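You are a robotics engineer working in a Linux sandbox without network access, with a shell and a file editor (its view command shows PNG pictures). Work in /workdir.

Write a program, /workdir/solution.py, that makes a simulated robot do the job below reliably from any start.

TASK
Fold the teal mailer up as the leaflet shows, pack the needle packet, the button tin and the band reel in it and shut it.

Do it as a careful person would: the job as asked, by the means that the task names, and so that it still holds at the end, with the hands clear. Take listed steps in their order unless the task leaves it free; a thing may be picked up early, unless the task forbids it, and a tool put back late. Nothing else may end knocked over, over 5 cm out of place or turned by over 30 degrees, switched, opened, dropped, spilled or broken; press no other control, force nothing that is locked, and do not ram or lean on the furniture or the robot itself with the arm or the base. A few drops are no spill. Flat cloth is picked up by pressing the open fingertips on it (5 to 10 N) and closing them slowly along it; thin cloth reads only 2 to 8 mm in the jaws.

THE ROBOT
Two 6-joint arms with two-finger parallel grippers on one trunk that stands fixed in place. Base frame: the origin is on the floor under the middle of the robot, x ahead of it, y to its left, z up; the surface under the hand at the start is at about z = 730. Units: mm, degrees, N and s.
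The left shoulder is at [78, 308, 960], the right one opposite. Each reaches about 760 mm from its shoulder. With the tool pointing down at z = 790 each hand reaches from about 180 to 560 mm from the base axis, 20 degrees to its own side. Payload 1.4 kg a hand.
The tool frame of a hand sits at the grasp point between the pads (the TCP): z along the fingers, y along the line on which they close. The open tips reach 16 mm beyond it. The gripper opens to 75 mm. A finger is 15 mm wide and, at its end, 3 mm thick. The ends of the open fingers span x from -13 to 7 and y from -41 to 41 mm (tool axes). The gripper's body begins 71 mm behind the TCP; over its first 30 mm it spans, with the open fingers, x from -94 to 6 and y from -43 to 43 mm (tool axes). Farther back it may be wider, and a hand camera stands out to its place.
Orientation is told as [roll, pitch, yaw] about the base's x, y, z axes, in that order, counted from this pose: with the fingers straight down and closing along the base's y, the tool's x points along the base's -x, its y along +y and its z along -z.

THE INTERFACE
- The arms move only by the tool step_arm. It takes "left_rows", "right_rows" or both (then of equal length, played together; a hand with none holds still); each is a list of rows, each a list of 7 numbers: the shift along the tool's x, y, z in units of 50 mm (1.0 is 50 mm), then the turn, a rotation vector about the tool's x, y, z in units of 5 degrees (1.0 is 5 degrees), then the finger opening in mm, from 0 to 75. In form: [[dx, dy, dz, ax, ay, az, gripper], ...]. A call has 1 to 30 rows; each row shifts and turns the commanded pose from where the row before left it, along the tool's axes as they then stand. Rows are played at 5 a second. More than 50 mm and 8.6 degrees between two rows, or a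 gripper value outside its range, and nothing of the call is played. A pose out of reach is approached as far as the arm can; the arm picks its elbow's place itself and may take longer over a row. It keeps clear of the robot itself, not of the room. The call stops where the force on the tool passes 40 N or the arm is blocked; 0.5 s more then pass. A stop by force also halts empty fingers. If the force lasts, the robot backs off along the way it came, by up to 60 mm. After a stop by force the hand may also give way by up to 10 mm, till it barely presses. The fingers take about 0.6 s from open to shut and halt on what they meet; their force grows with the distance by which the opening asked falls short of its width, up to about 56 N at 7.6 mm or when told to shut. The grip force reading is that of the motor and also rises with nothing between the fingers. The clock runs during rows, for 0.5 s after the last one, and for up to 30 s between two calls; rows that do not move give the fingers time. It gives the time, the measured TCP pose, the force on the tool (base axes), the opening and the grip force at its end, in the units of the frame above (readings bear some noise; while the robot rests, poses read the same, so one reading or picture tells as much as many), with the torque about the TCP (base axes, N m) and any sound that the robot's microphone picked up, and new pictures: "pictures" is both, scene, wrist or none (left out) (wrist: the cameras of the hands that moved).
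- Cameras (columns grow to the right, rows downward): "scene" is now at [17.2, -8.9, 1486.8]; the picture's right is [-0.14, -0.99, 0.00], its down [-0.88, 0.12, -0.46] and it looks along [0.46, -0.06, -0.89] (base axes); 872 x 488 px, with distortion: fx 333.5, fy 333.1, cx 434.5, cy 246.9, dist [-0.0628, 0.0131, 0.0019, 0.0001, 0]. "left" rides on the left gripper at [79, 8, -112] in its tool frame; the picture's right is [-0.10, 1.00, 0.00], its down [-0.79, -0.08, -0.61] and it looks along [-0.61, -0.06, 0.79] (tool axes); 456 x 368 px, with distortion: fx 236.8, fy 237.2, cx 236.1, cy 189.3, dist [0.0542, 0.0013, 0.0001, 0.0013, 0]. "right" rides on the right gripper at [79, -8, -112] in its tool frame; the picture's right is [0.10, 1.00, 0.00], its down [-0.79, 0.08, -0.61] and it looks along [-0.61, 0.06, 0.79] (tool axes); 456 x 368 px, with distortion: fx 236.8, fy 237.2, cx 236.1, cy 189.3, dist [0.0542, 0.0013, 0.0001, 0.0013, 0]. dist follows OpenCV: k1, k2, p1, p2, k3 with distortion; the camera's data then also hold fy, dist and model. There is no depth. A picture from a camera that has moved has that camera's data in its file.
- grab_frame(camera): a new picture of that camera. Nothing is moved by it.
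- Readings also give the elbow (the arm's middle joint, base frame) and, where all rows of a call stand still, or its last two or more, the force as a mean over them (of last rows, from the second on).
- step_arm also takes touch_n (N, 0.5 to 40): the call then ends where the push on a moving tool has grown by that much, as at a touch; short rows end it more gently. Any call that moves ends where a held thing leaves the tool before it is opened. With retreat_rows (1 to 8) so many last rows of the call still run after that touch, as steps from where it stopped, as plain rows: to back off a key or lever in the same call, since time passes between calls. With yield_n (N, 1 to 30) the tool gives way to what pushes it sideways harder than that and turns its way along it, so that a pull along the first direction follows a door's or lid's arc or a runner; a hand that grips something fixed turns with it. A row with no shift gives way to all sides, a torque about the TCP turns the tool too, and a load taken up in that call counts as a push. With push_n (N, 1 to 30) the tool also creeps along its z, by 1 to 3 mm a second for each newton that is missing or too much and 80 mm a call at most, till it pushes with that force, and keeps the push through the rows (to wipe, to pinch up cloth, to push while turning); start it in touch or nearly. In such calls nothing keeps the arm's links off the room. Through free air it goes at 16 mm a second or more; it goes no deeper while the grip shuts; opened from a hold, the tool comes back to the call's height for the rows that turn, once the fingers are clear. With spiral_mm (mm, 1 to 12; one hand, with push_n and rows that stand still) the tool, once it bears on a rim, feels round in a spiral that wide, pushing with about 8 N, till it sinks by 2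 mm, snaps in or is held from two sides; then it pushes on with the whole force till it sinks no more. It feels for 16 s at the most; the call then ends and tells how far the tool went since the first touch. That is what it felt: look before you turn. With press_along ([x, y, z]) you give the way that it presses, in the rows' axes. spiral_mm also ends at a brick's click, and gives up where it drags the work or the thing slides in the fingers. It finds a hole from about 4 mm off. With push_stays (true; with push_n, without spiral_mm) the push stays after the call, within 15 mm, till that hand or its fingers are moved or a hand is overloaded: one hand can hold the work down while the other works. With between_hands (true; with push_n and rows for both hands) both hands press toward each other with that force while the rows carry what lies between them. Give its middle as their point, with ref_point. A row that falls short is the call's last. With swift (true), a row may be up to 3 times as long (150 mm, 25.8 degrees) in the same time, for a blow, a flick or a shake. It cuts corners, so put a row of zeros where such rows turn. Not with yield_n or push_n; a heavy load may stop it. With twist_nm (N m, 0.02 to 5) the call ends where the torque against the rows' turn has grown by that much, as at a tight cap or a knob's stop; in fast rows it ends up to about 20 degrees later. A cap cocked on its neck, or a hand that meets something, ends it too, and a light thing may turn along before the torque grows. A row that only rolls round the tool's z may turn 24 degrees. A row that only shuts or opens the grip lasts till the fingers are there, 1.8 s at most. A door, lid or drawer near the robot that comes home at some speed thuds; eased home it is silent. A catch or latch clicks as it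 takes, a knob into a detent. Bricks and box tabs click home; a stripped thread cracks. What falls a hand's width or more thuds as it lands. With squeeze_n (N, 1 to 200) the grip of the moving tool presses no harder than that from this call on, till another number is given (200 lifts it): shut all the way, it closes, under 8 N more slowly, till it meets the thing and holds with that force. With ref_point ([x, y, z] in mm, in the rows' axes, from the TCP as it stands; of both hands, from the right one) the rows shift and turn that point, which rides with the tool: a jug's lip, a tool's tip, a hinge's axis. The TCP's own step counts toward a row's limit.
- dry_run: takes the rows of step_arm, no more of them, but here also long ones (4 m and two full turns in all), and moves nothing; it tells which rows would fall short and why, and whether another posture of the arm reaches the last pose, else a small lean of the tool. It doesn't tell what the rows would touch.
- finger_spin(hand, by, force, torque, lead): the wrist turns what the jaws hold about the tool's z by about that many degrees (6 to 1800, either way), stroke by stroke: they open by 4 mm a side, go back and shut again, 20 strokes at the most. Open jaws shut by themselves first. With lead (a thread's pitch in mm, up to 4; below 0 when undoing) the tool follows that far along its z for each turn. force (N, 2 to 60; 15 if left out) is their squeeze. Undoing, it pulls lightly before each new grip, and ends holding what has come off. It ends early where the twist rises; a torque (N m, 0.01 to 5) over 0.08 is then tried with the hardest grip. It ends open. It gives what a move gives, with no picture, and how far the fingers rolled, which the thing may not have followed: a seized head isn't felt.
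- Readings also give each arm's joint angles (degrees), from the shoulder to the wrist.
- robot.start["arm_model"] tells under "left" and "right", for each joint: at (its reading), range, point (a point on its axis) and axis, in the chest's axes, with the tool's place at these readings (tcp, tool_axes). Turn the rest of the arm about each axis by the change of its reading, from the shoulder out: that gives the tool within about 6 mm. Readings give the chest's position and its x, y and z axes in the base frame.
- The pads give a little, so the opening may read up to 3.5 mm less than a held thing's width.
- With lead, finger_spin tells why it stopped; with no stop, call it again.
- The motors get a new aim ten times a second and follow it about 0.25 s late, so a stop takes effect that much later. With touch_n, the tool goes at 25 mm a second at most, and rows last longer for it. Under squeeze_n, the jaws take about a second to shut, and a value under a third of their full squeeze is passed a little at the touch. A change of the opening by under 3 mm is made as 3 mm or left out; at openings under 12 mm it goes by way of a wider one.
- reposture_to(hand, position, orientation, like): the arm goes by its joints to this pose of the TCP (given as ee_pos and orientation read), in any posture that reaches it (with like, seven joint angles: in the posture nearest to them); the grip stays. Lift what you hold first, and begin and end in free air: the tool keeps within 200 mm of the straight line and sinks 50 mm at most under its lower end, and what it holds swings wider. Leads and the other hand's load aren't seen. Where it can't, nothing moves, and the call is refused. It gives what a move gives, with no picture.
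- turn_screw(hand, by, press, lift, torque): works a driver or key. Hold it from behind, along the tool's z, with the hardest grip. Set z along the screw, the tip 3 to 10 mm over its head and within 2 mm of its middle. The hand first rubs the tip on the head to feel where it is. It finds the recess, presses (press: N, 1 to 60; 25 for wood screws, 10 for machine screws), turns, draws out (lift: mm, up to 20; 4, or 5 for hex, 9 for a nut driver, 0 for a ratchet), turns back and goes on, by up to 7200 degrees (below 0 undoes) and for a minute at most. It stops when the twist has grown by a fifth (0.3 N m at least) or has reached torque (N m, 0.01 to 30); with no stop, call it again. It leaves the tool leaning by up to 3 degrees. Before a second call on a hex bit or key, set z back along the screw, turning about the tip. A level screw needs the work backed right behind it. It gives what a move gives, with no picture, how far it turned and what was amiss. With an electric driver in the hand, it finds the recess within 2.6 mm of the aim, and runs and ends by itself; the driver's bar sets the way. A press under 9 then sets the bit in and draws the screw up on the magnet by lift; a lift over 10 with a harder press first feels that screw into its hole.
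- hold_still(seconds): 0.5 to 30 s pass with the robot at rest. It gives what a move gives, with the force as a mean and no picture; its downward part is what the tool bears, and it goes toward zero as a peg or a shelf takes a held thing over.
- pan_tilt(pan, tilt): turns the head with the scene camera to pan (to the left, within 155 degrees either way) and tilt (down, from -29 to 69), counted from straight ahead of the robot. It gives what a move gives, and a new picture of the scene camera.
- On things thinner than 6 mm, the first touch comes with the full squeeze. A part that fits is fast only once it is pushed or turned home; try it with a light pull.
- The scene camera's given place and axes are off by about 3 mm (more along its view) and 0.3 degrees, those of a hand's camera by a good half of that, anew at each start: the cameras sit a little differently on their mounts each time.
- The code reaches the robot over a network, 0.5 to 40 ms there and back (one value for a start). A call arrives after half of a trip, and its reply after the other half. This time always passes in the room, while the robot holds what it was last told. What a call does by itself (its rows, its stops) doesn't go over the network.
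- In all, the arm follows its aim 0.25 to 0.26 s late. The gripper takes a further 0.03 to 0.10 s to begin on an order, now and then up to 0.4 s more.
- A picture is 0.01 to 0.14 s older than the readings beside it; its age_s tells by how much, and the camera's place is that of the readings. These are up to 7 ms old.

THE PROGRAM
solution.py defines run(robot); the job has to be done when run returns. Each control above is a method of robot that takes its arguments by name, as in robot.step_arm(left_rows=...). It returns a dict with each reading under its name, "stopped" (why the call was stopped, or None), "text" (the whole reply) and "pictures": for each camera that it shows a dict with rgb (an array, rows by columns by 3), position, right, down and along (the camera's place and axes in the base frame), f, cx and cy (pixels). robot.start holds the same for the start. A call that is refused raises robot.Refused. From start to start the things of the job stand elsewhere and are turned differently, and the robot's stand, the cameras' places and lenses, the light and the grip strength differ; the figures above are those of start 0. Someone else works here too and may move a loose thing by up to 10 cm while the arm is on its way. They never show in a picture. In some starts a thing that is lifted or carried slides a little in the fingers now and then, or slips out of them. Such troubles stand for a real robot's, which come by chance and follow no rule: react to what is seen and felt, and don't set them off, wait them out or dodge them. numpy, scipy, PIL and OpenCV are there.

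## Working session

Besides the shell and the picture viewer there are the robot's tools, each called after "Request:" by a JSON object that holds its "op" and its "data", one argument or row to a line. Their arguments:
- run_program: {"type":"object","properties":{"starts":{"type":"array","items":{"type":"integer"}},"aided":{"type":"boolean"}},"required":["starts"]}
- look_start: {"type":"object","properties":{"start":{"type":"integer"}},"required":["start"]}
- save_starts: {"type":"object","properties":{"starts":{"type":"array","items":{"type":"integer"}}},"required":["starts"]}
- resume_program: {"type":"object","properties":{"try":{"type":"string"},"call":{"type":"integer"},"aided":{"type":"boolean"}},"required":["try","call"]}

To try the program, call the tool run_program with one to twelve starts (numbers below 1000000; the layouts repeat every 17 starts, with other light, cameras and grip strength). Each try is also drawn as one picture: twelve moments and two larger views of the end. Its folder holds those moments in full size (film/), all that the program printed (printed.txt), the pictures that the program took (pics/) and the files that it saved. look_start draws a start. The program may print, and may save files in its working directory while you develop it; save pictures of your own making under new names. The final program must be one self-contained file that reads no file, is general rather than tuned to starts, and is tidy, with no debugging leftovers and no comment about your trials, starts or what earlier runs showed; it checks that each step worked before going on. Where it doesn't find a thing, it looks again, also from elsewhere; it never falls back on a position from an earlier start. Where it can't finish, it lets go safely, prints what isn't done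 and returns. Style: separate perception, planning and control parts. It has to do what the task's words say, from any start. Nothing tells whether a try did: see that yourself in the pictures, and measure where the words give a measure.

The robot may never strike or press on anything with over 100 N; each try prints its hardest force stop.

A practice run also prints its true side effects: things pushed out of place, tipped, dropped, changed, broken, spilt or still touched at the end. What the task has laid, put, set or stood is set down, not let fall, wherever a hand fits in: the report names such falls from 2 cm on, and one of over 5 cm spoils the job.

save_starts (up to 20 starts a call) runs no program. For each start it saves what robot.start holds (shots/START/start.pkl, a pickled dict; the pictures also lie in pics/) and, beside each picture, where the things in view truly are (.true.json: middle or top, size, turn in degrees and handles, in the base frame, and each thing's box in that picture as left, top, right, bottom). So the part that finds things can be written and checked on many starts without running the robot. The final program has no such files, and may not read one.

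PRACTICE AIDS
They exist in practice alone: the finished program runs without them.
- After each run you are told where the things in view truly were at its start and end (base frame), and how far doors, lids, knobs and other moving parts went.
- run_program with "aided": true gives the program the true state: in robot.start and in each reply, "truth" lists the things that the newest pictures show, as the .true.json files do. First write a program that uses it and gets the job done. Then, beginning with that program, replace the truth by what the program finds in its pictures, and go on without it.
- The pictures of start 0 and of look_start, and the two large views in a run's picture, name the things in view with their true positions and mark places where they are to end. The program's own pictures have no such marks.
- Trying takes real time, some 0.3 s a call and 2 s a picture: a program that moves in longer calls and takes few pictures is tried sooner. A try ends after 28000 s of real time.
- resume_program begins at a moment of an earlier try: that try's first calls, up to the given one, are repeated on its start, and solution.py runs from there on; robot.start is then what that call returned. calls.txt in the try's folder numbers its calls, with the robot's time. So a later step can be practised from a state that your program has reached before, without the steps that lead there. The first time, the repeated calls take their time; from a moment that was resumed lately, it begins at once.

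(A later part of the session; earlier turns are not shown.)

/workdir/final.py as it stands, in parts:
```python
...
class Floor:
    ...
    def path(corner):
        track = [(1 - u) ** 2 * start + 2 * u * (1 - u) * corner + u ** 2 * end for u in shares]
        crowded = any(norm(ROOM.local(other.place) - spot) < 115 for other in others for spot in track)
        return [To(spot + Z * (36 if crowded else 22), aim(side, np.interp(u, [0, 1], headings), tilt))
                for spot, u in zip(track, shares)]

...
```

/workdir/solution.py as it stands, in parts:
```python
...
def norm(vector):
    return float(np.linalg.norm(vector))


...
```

View /tmp/m102_packed.png

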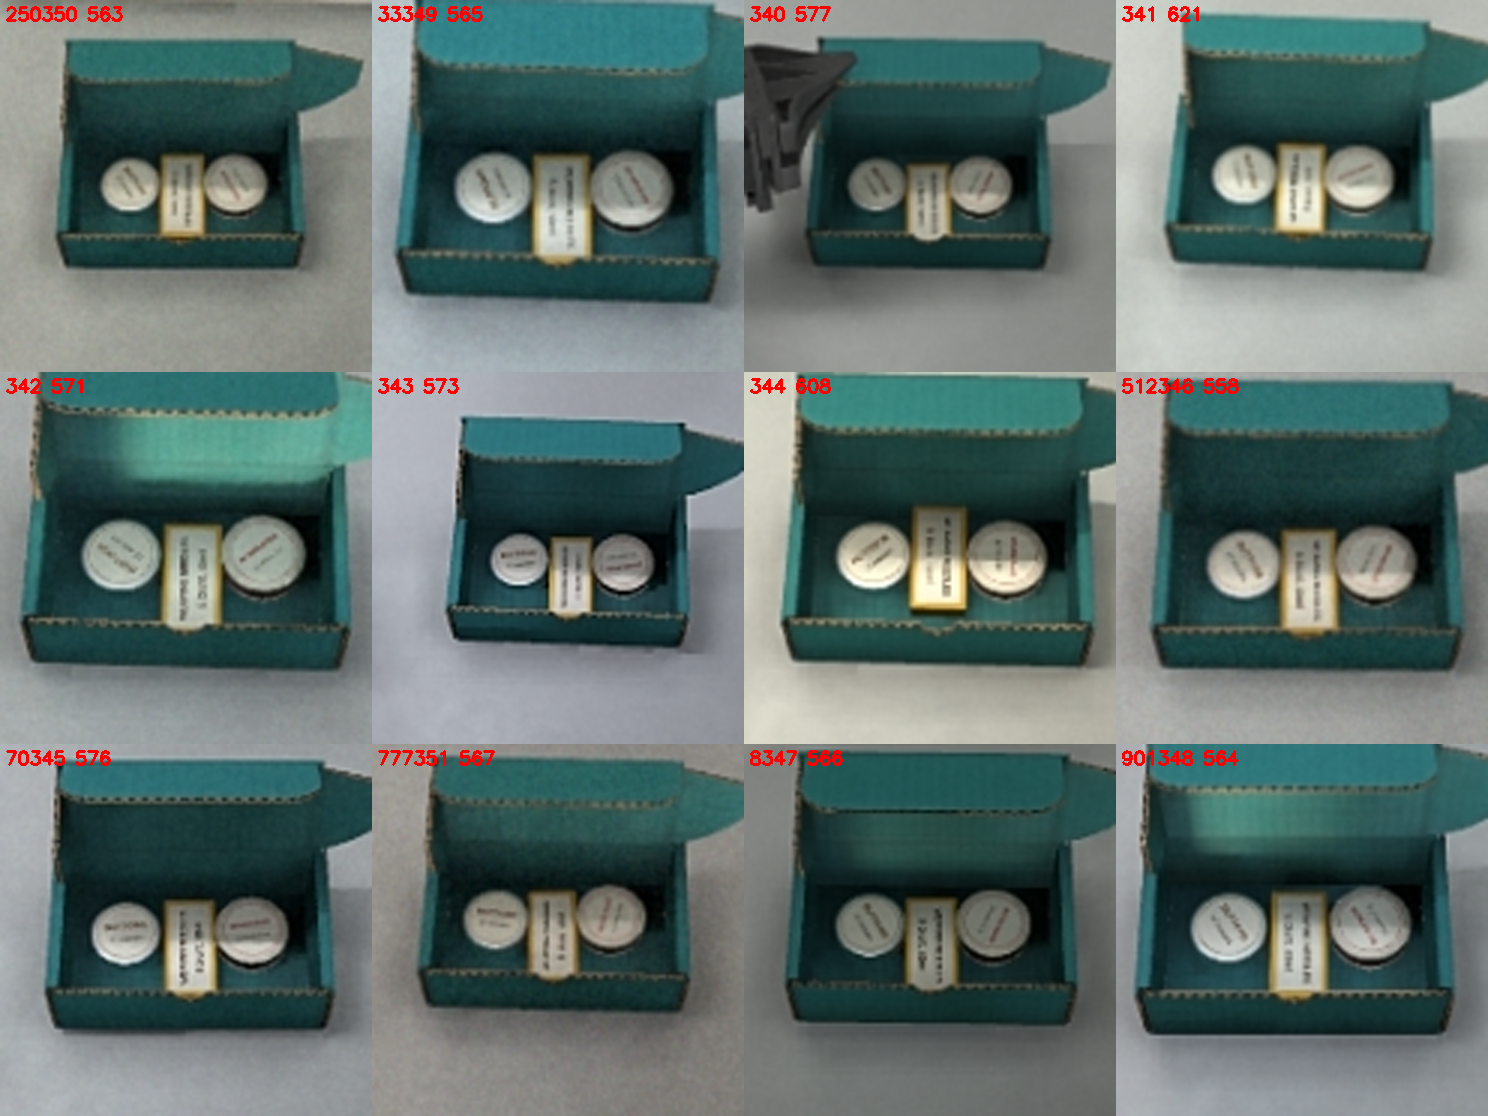

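View /tmp/m102_end.png

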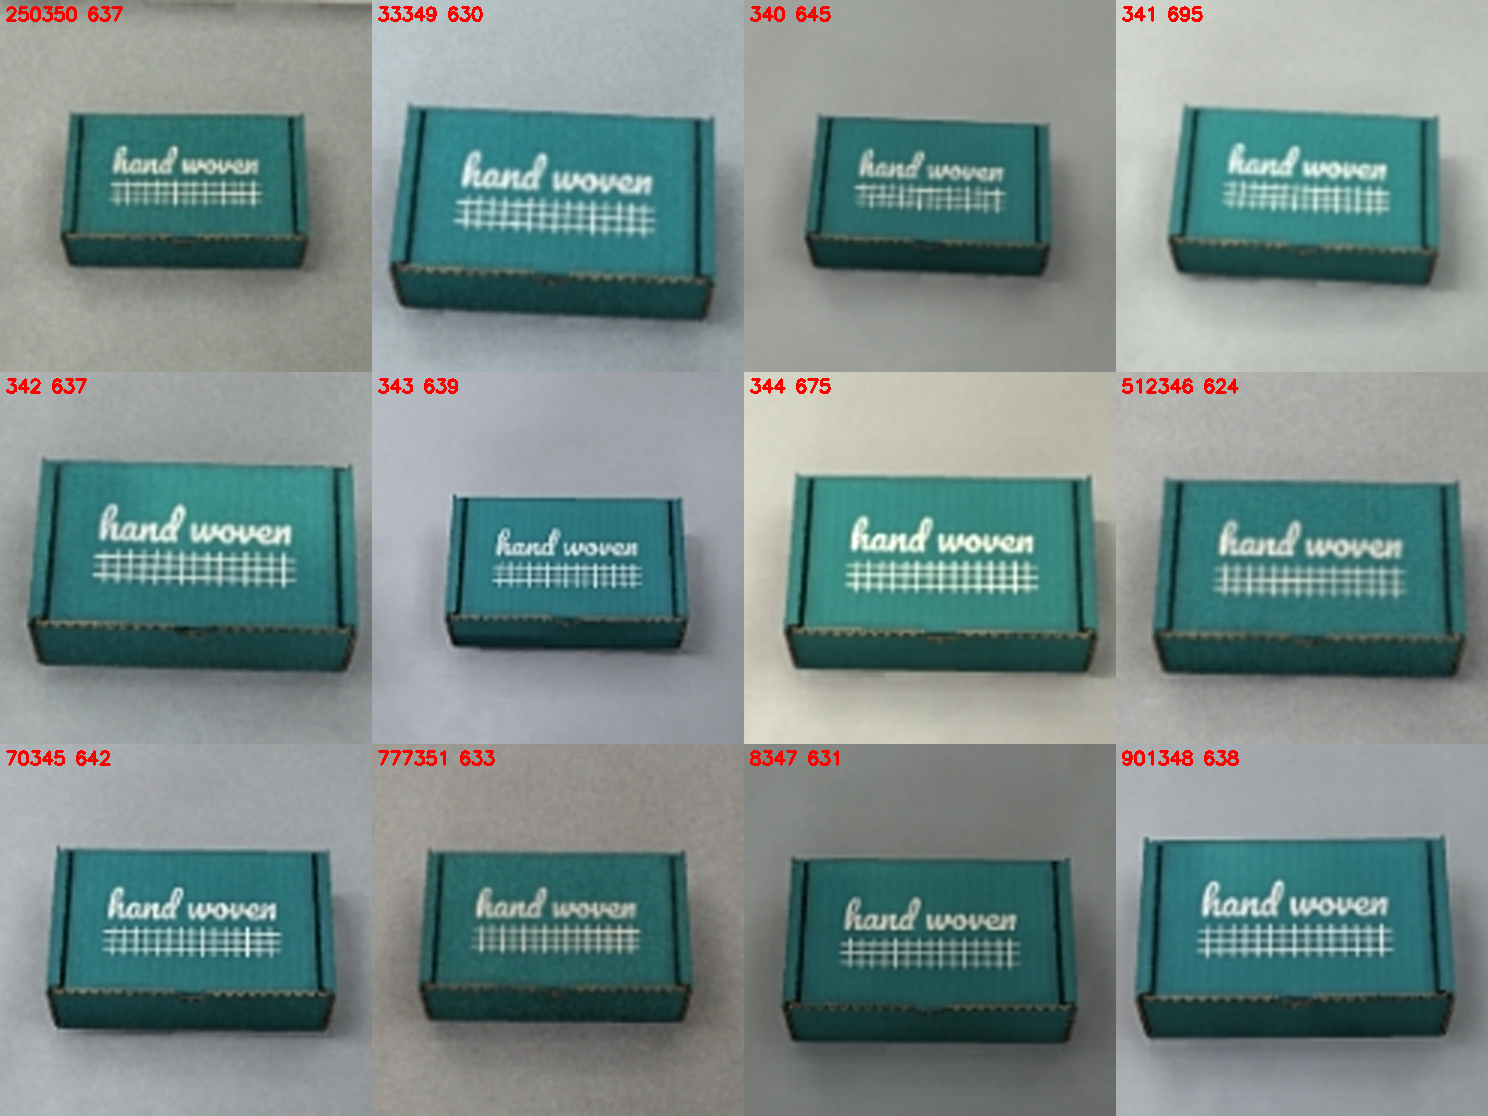

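```bash
cd /workdir && sed -n 1018,1082p solution.py; sed -n 1856,1876p solution.py; sed -n 2030,2172p solution.py; sed -n 2345,2472p solution.py
```

```text
        return self.play(plan, trims, options)

    def play(self, plan, trims, options, tries=3):
        count = len(next(iter(plan.values())))
        for first in range(0, count, 30):
            rows, told = collections.defaultdict(list), collections.defaultdict(list)
            for (side, steps), index in itertools.product(plan.items(), range(first, min(count, first + 30))):
                arm = self.arms[side]
                arm.trim = trims[side][index]
                rows[arm.name + "_rows"].append(arm.row(*steps[index]))
                told[arm].append((arm.goal, arm.command, arm.force))
            reply = self.take(self.robot.step_arm(**rows, **options))
            if reply["stopped"]:
                return self.after_stop(reply["stopped"], plan, options, first, tries)
            short = re.search(r"(left|right) hand[^\n]*?row (\d+)", "\n".join(
                f"{key} {value}" for key, value in reply.items() if key.startswith(("left hand", "right hand"))))
            if short:
                for arm, states in told.items():
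                    arm.goal, arm.command, arm.force, arm.adrift = *states[int(short[2]) - 1], True
                raise Failed(f"the {short[1]} hand fell short")
            self.check_pinches()

    def check_pinches(self):
        for arm in self.arms.values():
            if arm.pinching and arm.gap < EMPTY_GAP:
                raise Failed(f"the card slipped out of the {arm.name} hand")

    def after_stop(self, reason, plan, options, first, tries):
        """A grip that slid along the card ends a call too: then go on from there.  Other stops fail."""
        resting = {side: (arm.goal, arm.opening, arm.force, arm.errors.tool_pose(arm.goal)[1] @ arm.finger(0))
                   for side, arm in self.arms.items() if side not in plan}
        for arm in self.arms.values():
            arm.restart()
        if "left the tool" not in reason or not tries or any(arm.loaded for arm in self.arms.values()):
            raise Failed(reason)
        self.check_pinches()
        apart = sum(np.array([norm(step[0] - self.arms[side].joints) for step in steps[first:first + 30]])
                    for side, steps in plan.items())
        first += int(apart.argmin())
        plan = {side: steps[first:first + 1] * 2 + steps[first:] for side, steps in plan.items()}
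        count = len(next(iter(plan.values())))
        plan.update({side: [step] * count for side, step in resting.items()})
        return self.play(plan, {side: np.zeros((count, 6)) for side in plan}, options, tries - 1)

    def go(self, side, *path, finger=0, **options):
        return self.move({side: path}, {side: finger}, **options)

    def fly(self, side, *path, **options):
        """Go through free air, by the joints."""
        return self.go(side, *path, step=35.0, by_joints=True, **options)

    def wait(self, seconds):
        return self.take(self.robot.hold_still(seconds=seconds))

    def take(self, reply):
        for arm in self.arms.values():
            arm.read(reply)
        self.clicks += str(reply.get("heard", "")).count("click")
        return reply


# ----------------------------------------------------------------------------- planning

# Between which distances ahead of the robot the arms reach well for each kind of work on the box.
REACH = {"front wall": (427, 447), "front ears": (402, 418), "sides": (381, 401), "tuck": (374, 386), "lid": (363, 398)}


def latch_flap(rig, side):
    """Squeeze the double wall and push it down till both its tabs click into the base."""
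    def way(opening, height, force=0):
        return To(at(side, 94.5 - opening / 2, -5, height), flap_axes(side, 270), opening, -Z * force)

    clicks = rig.clicks
    rig.go(side, way(36, 16, 3), way(36, 15), step=8.0)
    closing = [way(opening, 15 + 0.8 * (36 - opening)) for opening in range(33, 11, -3)]
    for _ in range(4):
        rig.go(side, *closing, way(9, 38), PAUSE, PAUSE, PAUSE)
        rig.go(side, way(9, 22, 8), PAUSE, step=4.0)
        rig.go(side, way(9, rig.tip(side)[0][2]))
        if rig.clicks >= clicks + 2:
            expect(rig, flap_folds(side, *LATCHED))
            break
        closing = [way(15, 20), way(15, 30)]
    rig.go(side, To(opening=36), PAUSE, To(at(side, 89.5, -35, 95)))


        expect(rig, {"lid": 90, "tuck": 90})
    lift_off(rig, side, 110)


def seek(rig, kind, near, reach, cameras):
    """The thing of this kind that lies nearest to a place, within reach of it, or None."""
    for camera in cameras:
        view, grid = rig.view(camera), grid_around(near, reach + 60, 2.0 if camera == HEAD else 1.25)
        found = find_discs(view, grid) if kind == "disc" else [find_packet(view, grid)]
        found = [thing for thing in found if thing and norm(thing.place[:2] - near[:2]) < reach]
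        if found:
            return min(found, key=lambda thing: norm(thing.place - near))
    return None


def pick_up(rig, thing, side, heading, tilt):
    """Take a thing off the table and lift it a little; gives the thing as it lay."""
    spot, axes = ROOM.local(thing.place), aim(side, heading, tilt)
    rig.fly(side, *route(rig, side, To(spot + Z * HOVER, axes, 75)), frame=ROOM)
    rig.go(side, To(spot + Z * 55), PAUSE, frame=ROOM)
    seen = seek(rig, thing.kind, thing.place, 25, (side, HEAD))
    require(seen, f"the {thing.kind} is no longer where it was")
    if thing.kind == "packet":
        turn = wrap(seen.yaw - thing.yaw, 180)
        require(abs(turn) < 15, "the packet has been turned")
        axes = rot(Z * turn) @ axes
    spot = ROOM.local(seen.place)
    rig.go(side, To(spot + Z * 30, axes), To(spot + Z * grip_height(axes)), PAUSE, frame=ROOM, step=12.0)
    rig.arms[side].loaded = True
    rig.go(side, To(opening=0), frame=ROOM, squeeze_n=25)
    rig.go(side, To(spot + Z * 22), frame=ROOM, step=10.0)
    check_grip(rig, side, thing)
    return seen


def check_grip(rig, side, thing):
    require(abs(rig.arms[side].gap - thing.width + 1.5) < 5.5, f"the {thing.kind} is not in the hand")


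def carry(rig, side, thing, place, headings, tilt, others):
    """Carry the thing, upright and low over the table, to a place; the hand turns between two headings."""
    first, *path = plan_carry(rig, side, (thing.place, place), headings, tilt, others)
    rig.go(side, To(first.tip), frame=ROOM)
    rig.fly(side, *path, frame=ROOM)
    check_grip(rig, side, thing)


def set_down(rig, side):
    """Lower what the hand holds onto the table under it, and let go."""
    tip, axes = rig.tip(side, goal=True, frame=ROOM)
    spot = tip * [1, 1, 0]
    rig.go(side, To(spot + Z * 20), To(spot + Z * 12), To(spot + Z * (grip_height(axes) - 1)), PAUSE, frame=ROOM, step=12.0)
    rig.arms[side].loaded = False
    rig.go(side, To(opening=75), PAUSE, PAUSE, To(spot + Z * 40), To(spot + Z * HOVER), frame=ROOM, squeeze_n=200)


def gate(side):
    """The place beside the box from which a hand goes in over the side wall."""
    return at(side, 190, -25, 0)


def put_back(rig, side):
    """Set what the hand holds down on the table, beside the box if it is over that."""
    tip, _ = rig.tip(side, goal=True)
    if rig.mailer["front"] > 45 and abs(tip[0]) < 170 and abs(tip[1]) < 110:
        rig.go(side, To(np.r_[tip[:2], 90]), To(gate(side) + Z * 90))
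    set_down(rig, side)


def park(rig, thing, others, floor):
    """Take a thing to a place out of the way; gives it as it lies then, or None."""
    grasp = plan_grasp(rig, thing, others)
    parking = grasp and plan_parking(rig, grasp[0], thing, grasp[2], others, floor)
    if not parking:
        return None
    (side, heading, tilt), (place, new_heading) = grasp, parking
    carry(rig, side, pick_up(rig, thing, side, heading, tilt), place, (heading, new_heading), tilt, others)
    set_down(rig, side)
    return Thing(thing.kind, place, side * new_heading)


def pull_nearer(rig, thing, others):
    """Put the half-open fingers down behind a thing and rake it in."""
    plan = plan_pull(rig, thing, others)
    require(plan, f"the {thing.kind} is out of reach")
    side, axes, places = plan
    start, end = ROOM.local(places) + Z * (grip_height(axes) + 2)
    rig.fly(side, *route(rig, side, To(start + Z * 70, axes, 30)), frame=ROOM)
    rig.go(side, To(start + Z * 25), To(start), PAUSE, To(end), To(end + (start - end) * 0.1), To(end + Z * 70),
           frame=ROOM, step=12.0)


FLOOR = 2 * HALF_CARD


def on_floor(axes, lean, x, y):
    """Where the fingers end when a thing held with these axes, leant forward, meets the box's floor."""
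    return np.array([x, y, FLOOR + grip_height(axes) + DISC_RADIUS * np.sin(np.radians(lean)) - 1])


def pack(rig, thing, others, plan):
    """Set a thing into its place in the row on the box's floor.

    With a disc the hand leans forward, away from the upright lid, and sets its front edge down first.
    """
    side, heading, tilt, slot = plan
    final, lean, y = (0, 0, 2) if thing.kind == "packet" else (90, 14, 13)
    axes = aim(side, final, tilt)
    seen = pick_up(rig, thing, side, heading, tilt)
    carry(rig, side, seen, rig.mailer.world(gate(side)), (heading, final + side * wrap(rig.mailer.yaw + 90)), tilt, others)
    require(look(rig) < 45, "the mailer has been moved")
    entry, end = (on_floor(axes, lean, slot * x, y) for x in (SLOT_PITCH + 6, SLOT_PITCH))
    above = entry + Z * 78 - Y * 12
    rig.go(side, To(gate(side) + Z * above[2], rot(X * lean) @ axes), To(above), PAUSE)
    check_grip(rig, side, thing)
    rig.go(side, To(above + (entry - above) * 0.4), PAUSE, trim=0.8)
    check_grip(rig, side, thing)
    rig.go(side, To(entry + Z * 4), To(end + Z * 3), PAUSE, step=10.0, trim=0)
    rig.go(side, To(end), PAUSE, step=4.0)
    check_grip(rig, side, thing)
    rig.arms[side].loaded = False
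    rig.go(side, To(opening=thing.width + 7), PAUSE, PAUSE, To(end + Z * 18), To(above), To(gate(side) + Z * 125),
           squeeze_n=200, step=15.0)


def take_out(rig, thing):
    """Lift a thing, which is given in the mailer's frame, out of the box and set it down beside it."""
    x, y, _ = thing.place
    side = RIGHT if x > 0 or thing.kind == "packet" else LEFT
    heading, lean = (wrap(thing.yaw - 90, 180), 0) if thing.kind == "packet" else (90, 10)
    axes = aim(side, heading, PACKING_TILT[thing.kind])
    start, rise = on_floor(axes, lean, x, y), rot(X * lean) @ Z * 80
    rig.fly(side, To(gate(side) + Z * 110, rot(X * lean) @ axes, thing.width + 9))
    rig.go(side, To(start + rise), To(start + rise * 0.6), PAUSE)
    rig.go(side, To(start - Z), PAUSE, step=10.0, trim=0.8)
    rig.arms[side].loaded = True
    rig.go(side, To(opening=0), squeeze_n=25, trim=0)
    rig.go(side, To(start * [0.9, 0.5, 1] + Y * 4 + rise), step=10.0)
    check_grip(rig, side, thing)
    put_back(rig, side)


# ------------------------------------------------------------------------------ the job
                f"the {name} does not stay in")

    def side_wall(self, side):
        """A side wall that is latched stays upright, and its two tabs have clicked."""
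        rig, name, clicks = self.rig, part(side, "outer"), self.rig.clicks
        self.fold_till(lambda: rig.mailer[name] > 80 and rig.clicks >= clicks + 2,
                       ("back", angles("front", 62, 94), flap_angles(side)),
                       (-side, functools.partial(hold_lid, back=90)),
                       lambda rig, side, _: roll_flap(rig, side), range(3), "sides")
        require(rig.mailer[name] > 80, f"the {NAME[side]} side wall does not latch")
        expect(rig, flap_folds(side, *LATCHED))

    def take_stock(self):
        """Find the things that were not known to be packed, and note those of them that lie in the box.

        One that lies in the way there is taken out to be packed anew.
        """
        rig = self.rig
        go_home(rig)
        look(rig)
        self.find_things()
        inside = [(np.abs(rig.mailer.local(thing.place)[:2]) < [85, 53]).all() for thing in self.things]
        arrived = [Thing(thing.kind, rig.mailer.local(thing.place), thing.yaw - rig.mailer.yaw)
                   for thing in itertools.compress(self.things, inside)]
        self.things = [thing for thing, packed in zip(self.things, inside) if not packed]
        for thing in arrived:
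            if in_the_way(thing) and fingers_fit(thing) and self.taken_out < 3:
                self.taken_out += 1
                take_out(rig, thing)
                return self.take_stock()
            self.packed.append(thing)

    def pack(self):
        """Pack the packet, then the discs."""
        rig = self.rig
        for _ in range(10):
            self.take_stock()
            if not self.things:
                return
            self.put_box_in_place("sides")
            thing, *others = sorted(self.things, key=lambda thing: (thing.kind != "packet", -thing.place[1]))
            taken = [np.sign(other.place[0]) for other in self.packed if other.kind == "disc"]
            plan = plan_packing(rig, thing, others, [side for side in SIDES if side not in taken])
            if plan:
                pack(rig, thing, others, plan)
            elif not park(rig, thing, others, Floor(BOX_ZONE)):
                pull_nearer(rig, thing, others)
        raise Failed("not all of the things are in the box")

    def tuck(self):
        require(self.fold_till(lambda: self.rig.mailer["tuck"] > 48, ("lid", angles("tuck", -10, 100)),
                               (LEFT, functools.partial(hold_lid, back=90, x=69, y=165, tilt=70)), fold_tuck, (108, 116), "tuck"),
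                "the tuck flap does not stay folded")

    def wing(self, side):
        name = part(side, "wing")
        require(self.fold_till(lambda: self.rig.mailer[name] > 89, ("lid", "tuck", angles(name, -15, 110)),
                               (-side, functools.partial(hold_tuck, force=5)), fold_wing, (155, 161, 166), "lid"),
                f"the {name} does not stay square")

    def shut(self):
        """Crease the lid, lead its tuck flap into the box and press it home."""
        rig = self.rig
        for _ in range(7):
            inspect(rig, "back", lid_angles(-7, 91))
            if rig.mailer["lid"] > 87:
                return go_home(rig)
            if rig.mailer["lid"] > 30:
                shut_lid(rig, LEFT)
            else:
                self.put_box_in_place("lid")
                crease_lid(rig, LEFT, 68)
        raise Failed("the lid does not stay shut")


def get_clear(rig):
    """Let go, and take both hands away from the work."""
    for arm in rig.arms.values():
        arm.pinching, arm.adrift = False, True
    rig.move({side: [To(force=NO_FORCE), *[PAUSE] * 5] for side in SIDES})
    for side, arm in rig.arms.items():
        arm.loaded = arm.loaded and arm.gap > 8
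        if arm.loaded:
            put_back(rig, side)
    rig.move({side: [To(opening=min(75, arm.gap + 25) if arm.opening < arm.gap + 1 else arm.opening), PAUSE, PAUSE]
              for side, arm in rig.arms.items()}, squeeze_n=200)
    for side in SIDES:
        tip, axes = rig.tip(side, goal=True, frame=ROOM)
        for way_out in (-axes[:, 2] * 70 + Z * 20, -axes[:, 2] * 40 + Z * 20, Z * 60):
            try:
                rig.go(side, To(tip + way_out * (tip[2] < 215)), frame=ROOM)
                break
            except Failed:
                continue
    go_home(rig)


def withdraw(rig, tries=4):
    """Get clear, also if a hand catches on something on its way."""
    for _ in range(tries):
        try:
            return get_clear(rig)
        except (Failed, rig.robot.Refused) as trouble:
            print(f"{trouble} while the hands went clear")
    raise Failed("the hands cannot get clear")


def attempt(rig, stage, tries=6):
    """Run a stage; after a failure take the hands away and begin it again."""
    for left in reversed(range(tries)):
        try:
            return stage()
        except (Failed, rig.robot.Refused) as trouble:
            print(f"{trouble}; {'trying again' if left else 'giving up'}")
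            withdraw(rig)
    raise Failed("no try is left")


def run(robot):
    job = Job(Rig(robot))
    stages = job.stages()
    for number, (_, stage) in enumerate(stages):
        try:
            attempt(job.rig, stage)
        except (Failed, robot.Refused) as trouble:
            print(f"Stopped: {trouble}. Not done: " + "; ".join(name for name, _ in stages[number:]))
            return
    print("The mailer is folded, packed and shut.")
```

```bash
cd /workdir && ls runs/102_start344/pics | grep png | awk -F_ '$1>=450 && $1<=515' | tr '\n' ' '; cat > /tmp/m344.py <<'EOF'
import glob, os, numpy as np, cv2
ps=[p for p in sorted(glob.glob('runs/102_start344/pics/*.png')) if 456<=int(os.path.basename(p)[:3])<=506]
tiles=[]
for p in ps:
    im=cv2.imread(p)
    if 'scene' in p:
        im=cv2.resize(im,(600,336),interpolation=cv2.INTER_AREA)
    else:
        im=cv2.resize(im,(416,336),interpolation=cv2.INTER_AREA); im=cv2.copyMakeBorder(im,0,0,0,184,cv2.BORDER_CONSTANT)
    cv2.putText(im,os.path.basename(p)[:-4],(5,20),cv2.FONT_HERSHEY_SIMPLEX,0.6,(0,0,255),2)
    tiles.append(im)
while len(tiles)%3: tiles.append(np.zeros_like(tiles[0]))
print(len(tiles))
cv2.imwrite('/tmp/m344.png',np.vstack([np.hstack(tiles[i:i+3]) for i in range(0,len(tiles),3)]))
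EOF
python3 /tmp/m344.py
```

```text
452_scene.png 453_left.png 454_right.png 456_scene.png 460_scene.png 478_scene.png 479_left.png 480_right.png 482_scene.png 483_scene.png 486_right.png 487_scene.png 496_scene.png 497_scene.png 500_right.png 506_scene.png 513_scene.png 514_scene.png 15
```

View /tmp/m344.png

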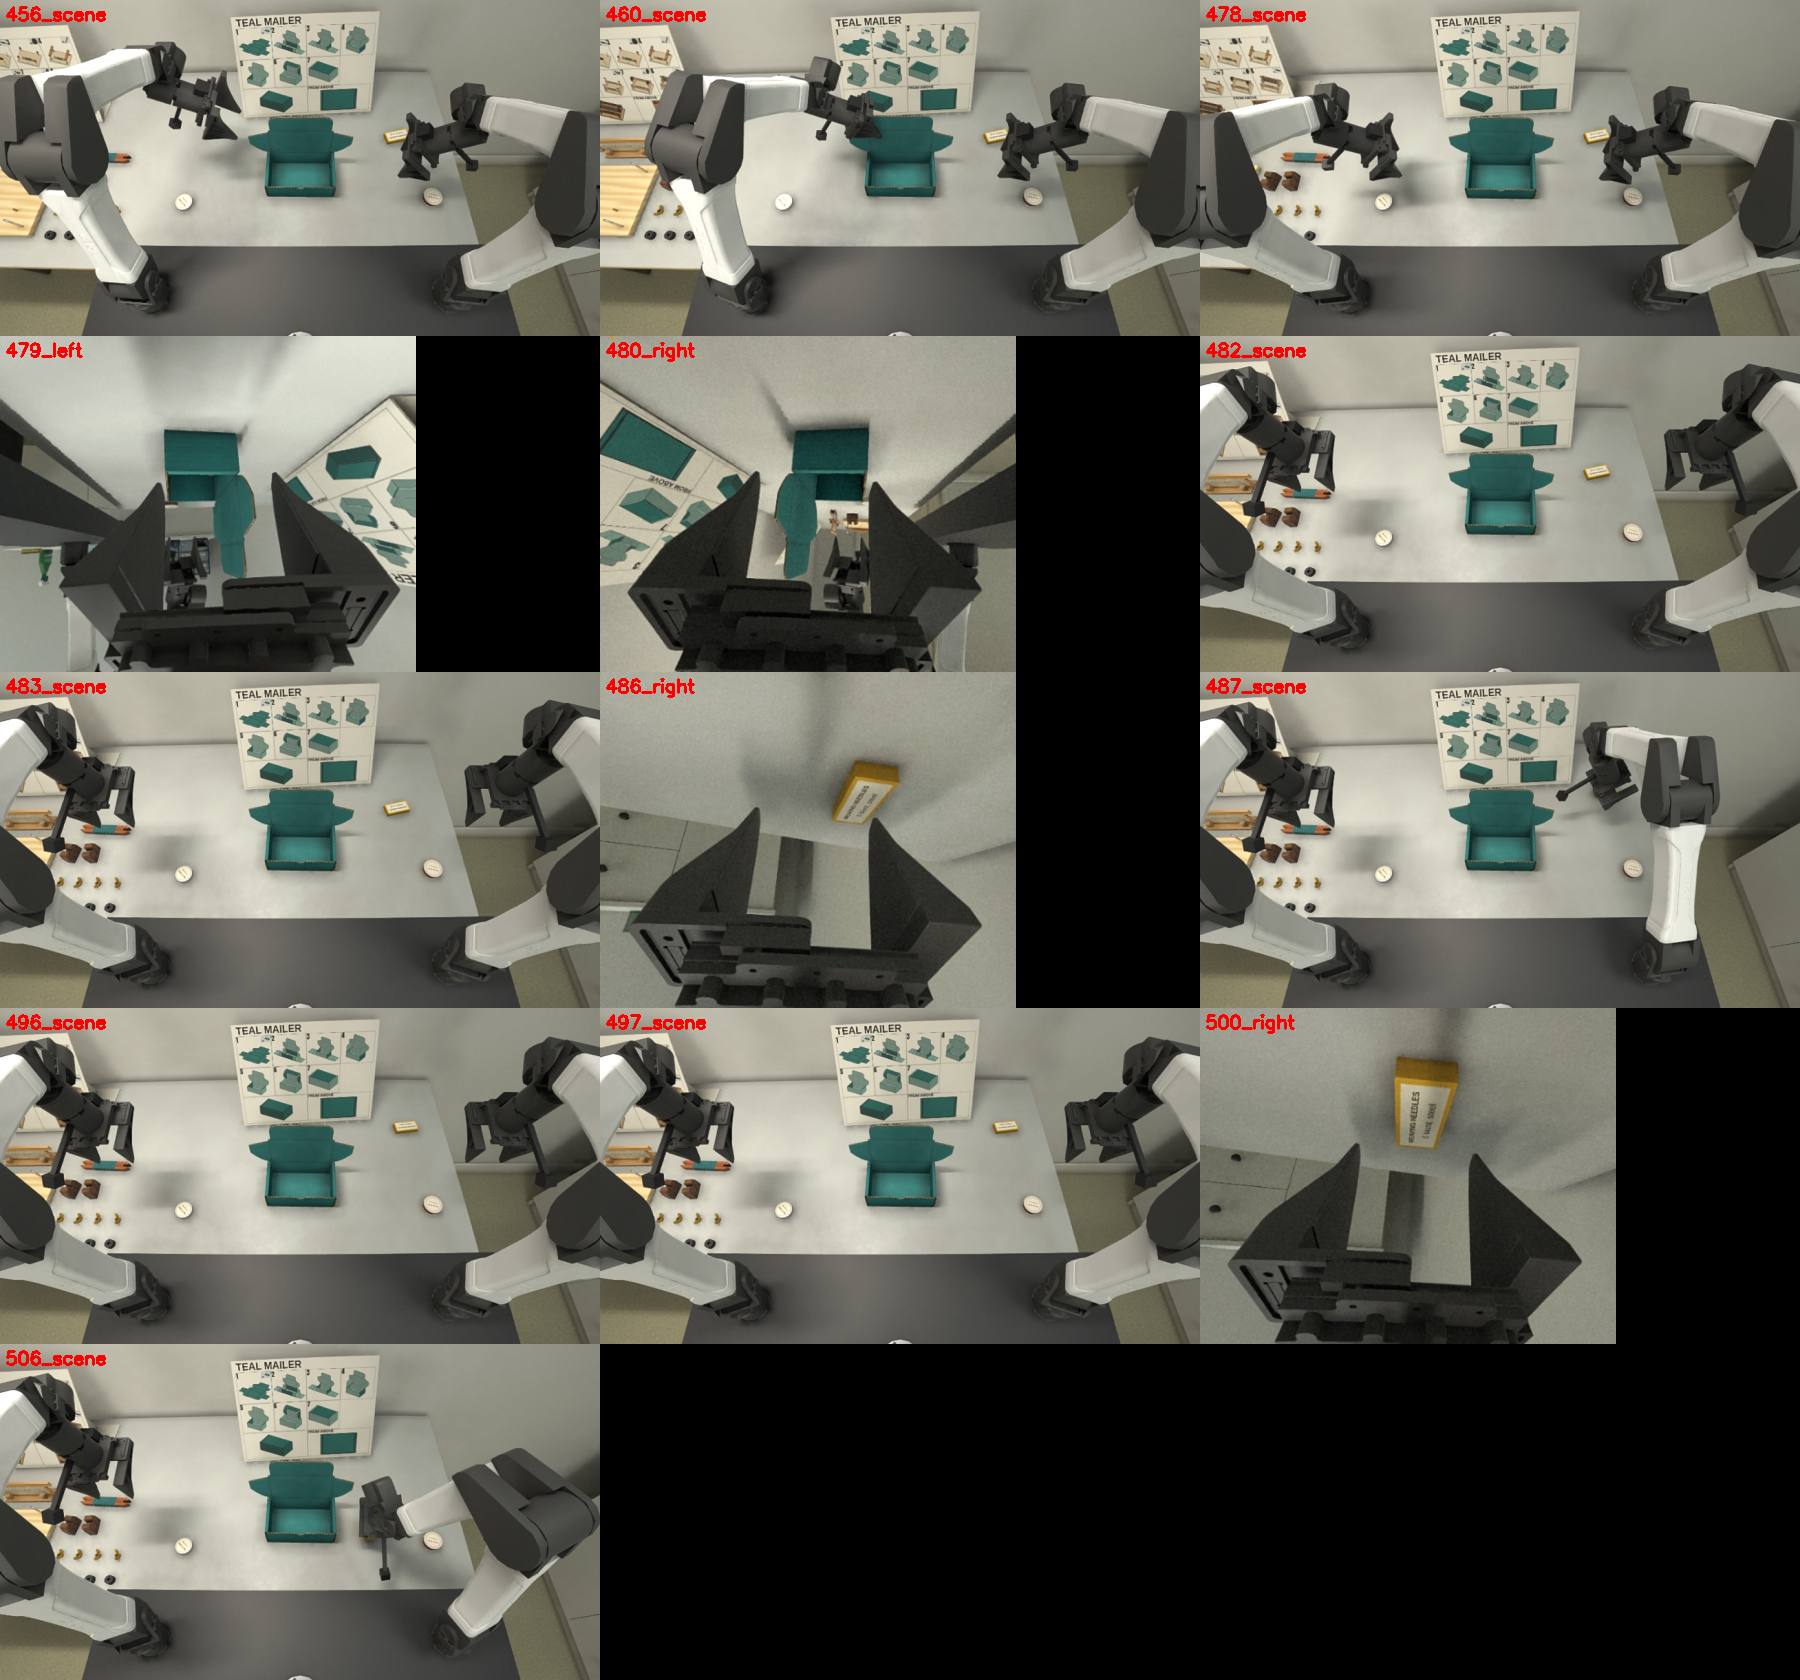

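```bash
cd /workdir && cat > /tmp/m344b.py <<'EOF'
import glob, os, json, numpy as np, cv2
d='runs/102_start344/pics/'
def packet(n):
    im=cv2.imread(d+f'{n}_scene.png'); j=json.load(open(d+f'{n}_scene.json'))
    hsv=cv2.cvtColor(im,cv2.COLOR_BGR2HSV)
    m=(hsv[...,0]>15)&(hsv[...,0]<32)&(hsv[...,1]>150)&(hsv[...,2]>110)
    m[:, :540]=0; m[:, 630:]=0; m[230:]=0; m[:140]=0
    v,u=np.nonzero(m)
    f=j.get('f',j.get('fx'))
    K=np.array([[f,0,j['cx']],[0,j.get('fy',f),j['cy']],[0,0,1]])
    x,y=cv2.undistortPoints(np.array([[[(u.min()+u.max())/2,(v.min()+v.max())/2]]],float),K,np.array(j['dist'],float))[0,0]
    r=np.array(j['along'])+x*np.array(j['right'])+y*np.array(j['down']); p=np.array(j['position'])
    return p+r*(742-p[2])/r[2]
a,b=packet(483),packet(496); print(a.round(),b.round(),np.linalg.norm(a-b).round())
tiles=[]
for n in (405,409,414,419,423,429,452,478):
    im=cv2.imread(d+f'{n}_scene.png')[110:340,290:640]
    im=cv2.resize(im,None,fx=1.3,fy=1.3,interpolation=cv2.INTER_CUBIC)
    cv2.putText(im,str(n),(5,20),cv2.FONT_HERSHEY_SIMPLEX,0.6,(0,0,255),2); tiles.append(im)
cv2.imwrite('/tmp/m344b.png',np.vstack([np.hstack(tiles[i:i+4]) for i in (0,4)]))
EOF
python3 /tmp/m344b.py; cmp solution.py runs/102_start344/solution.py && echo "solution.py is the file that was run"; grep -n -E "open\(|np\.load|imread|imwrite|pickle|truth" solution.py
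```

```text
[ 528. -307.  742.] [ 602. -348.  742.] 85.0
solution.py is the file that was run
```

View /tmp/m344b.png

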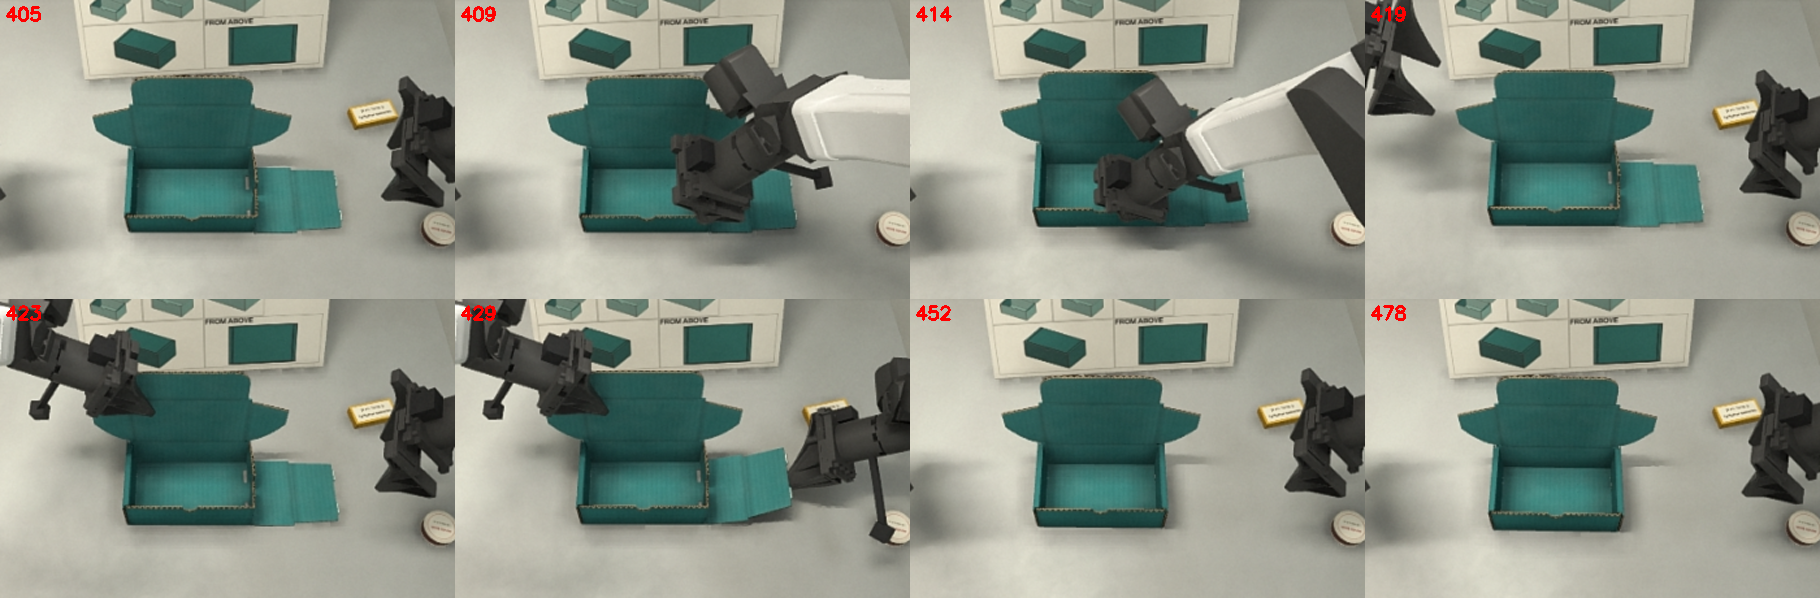

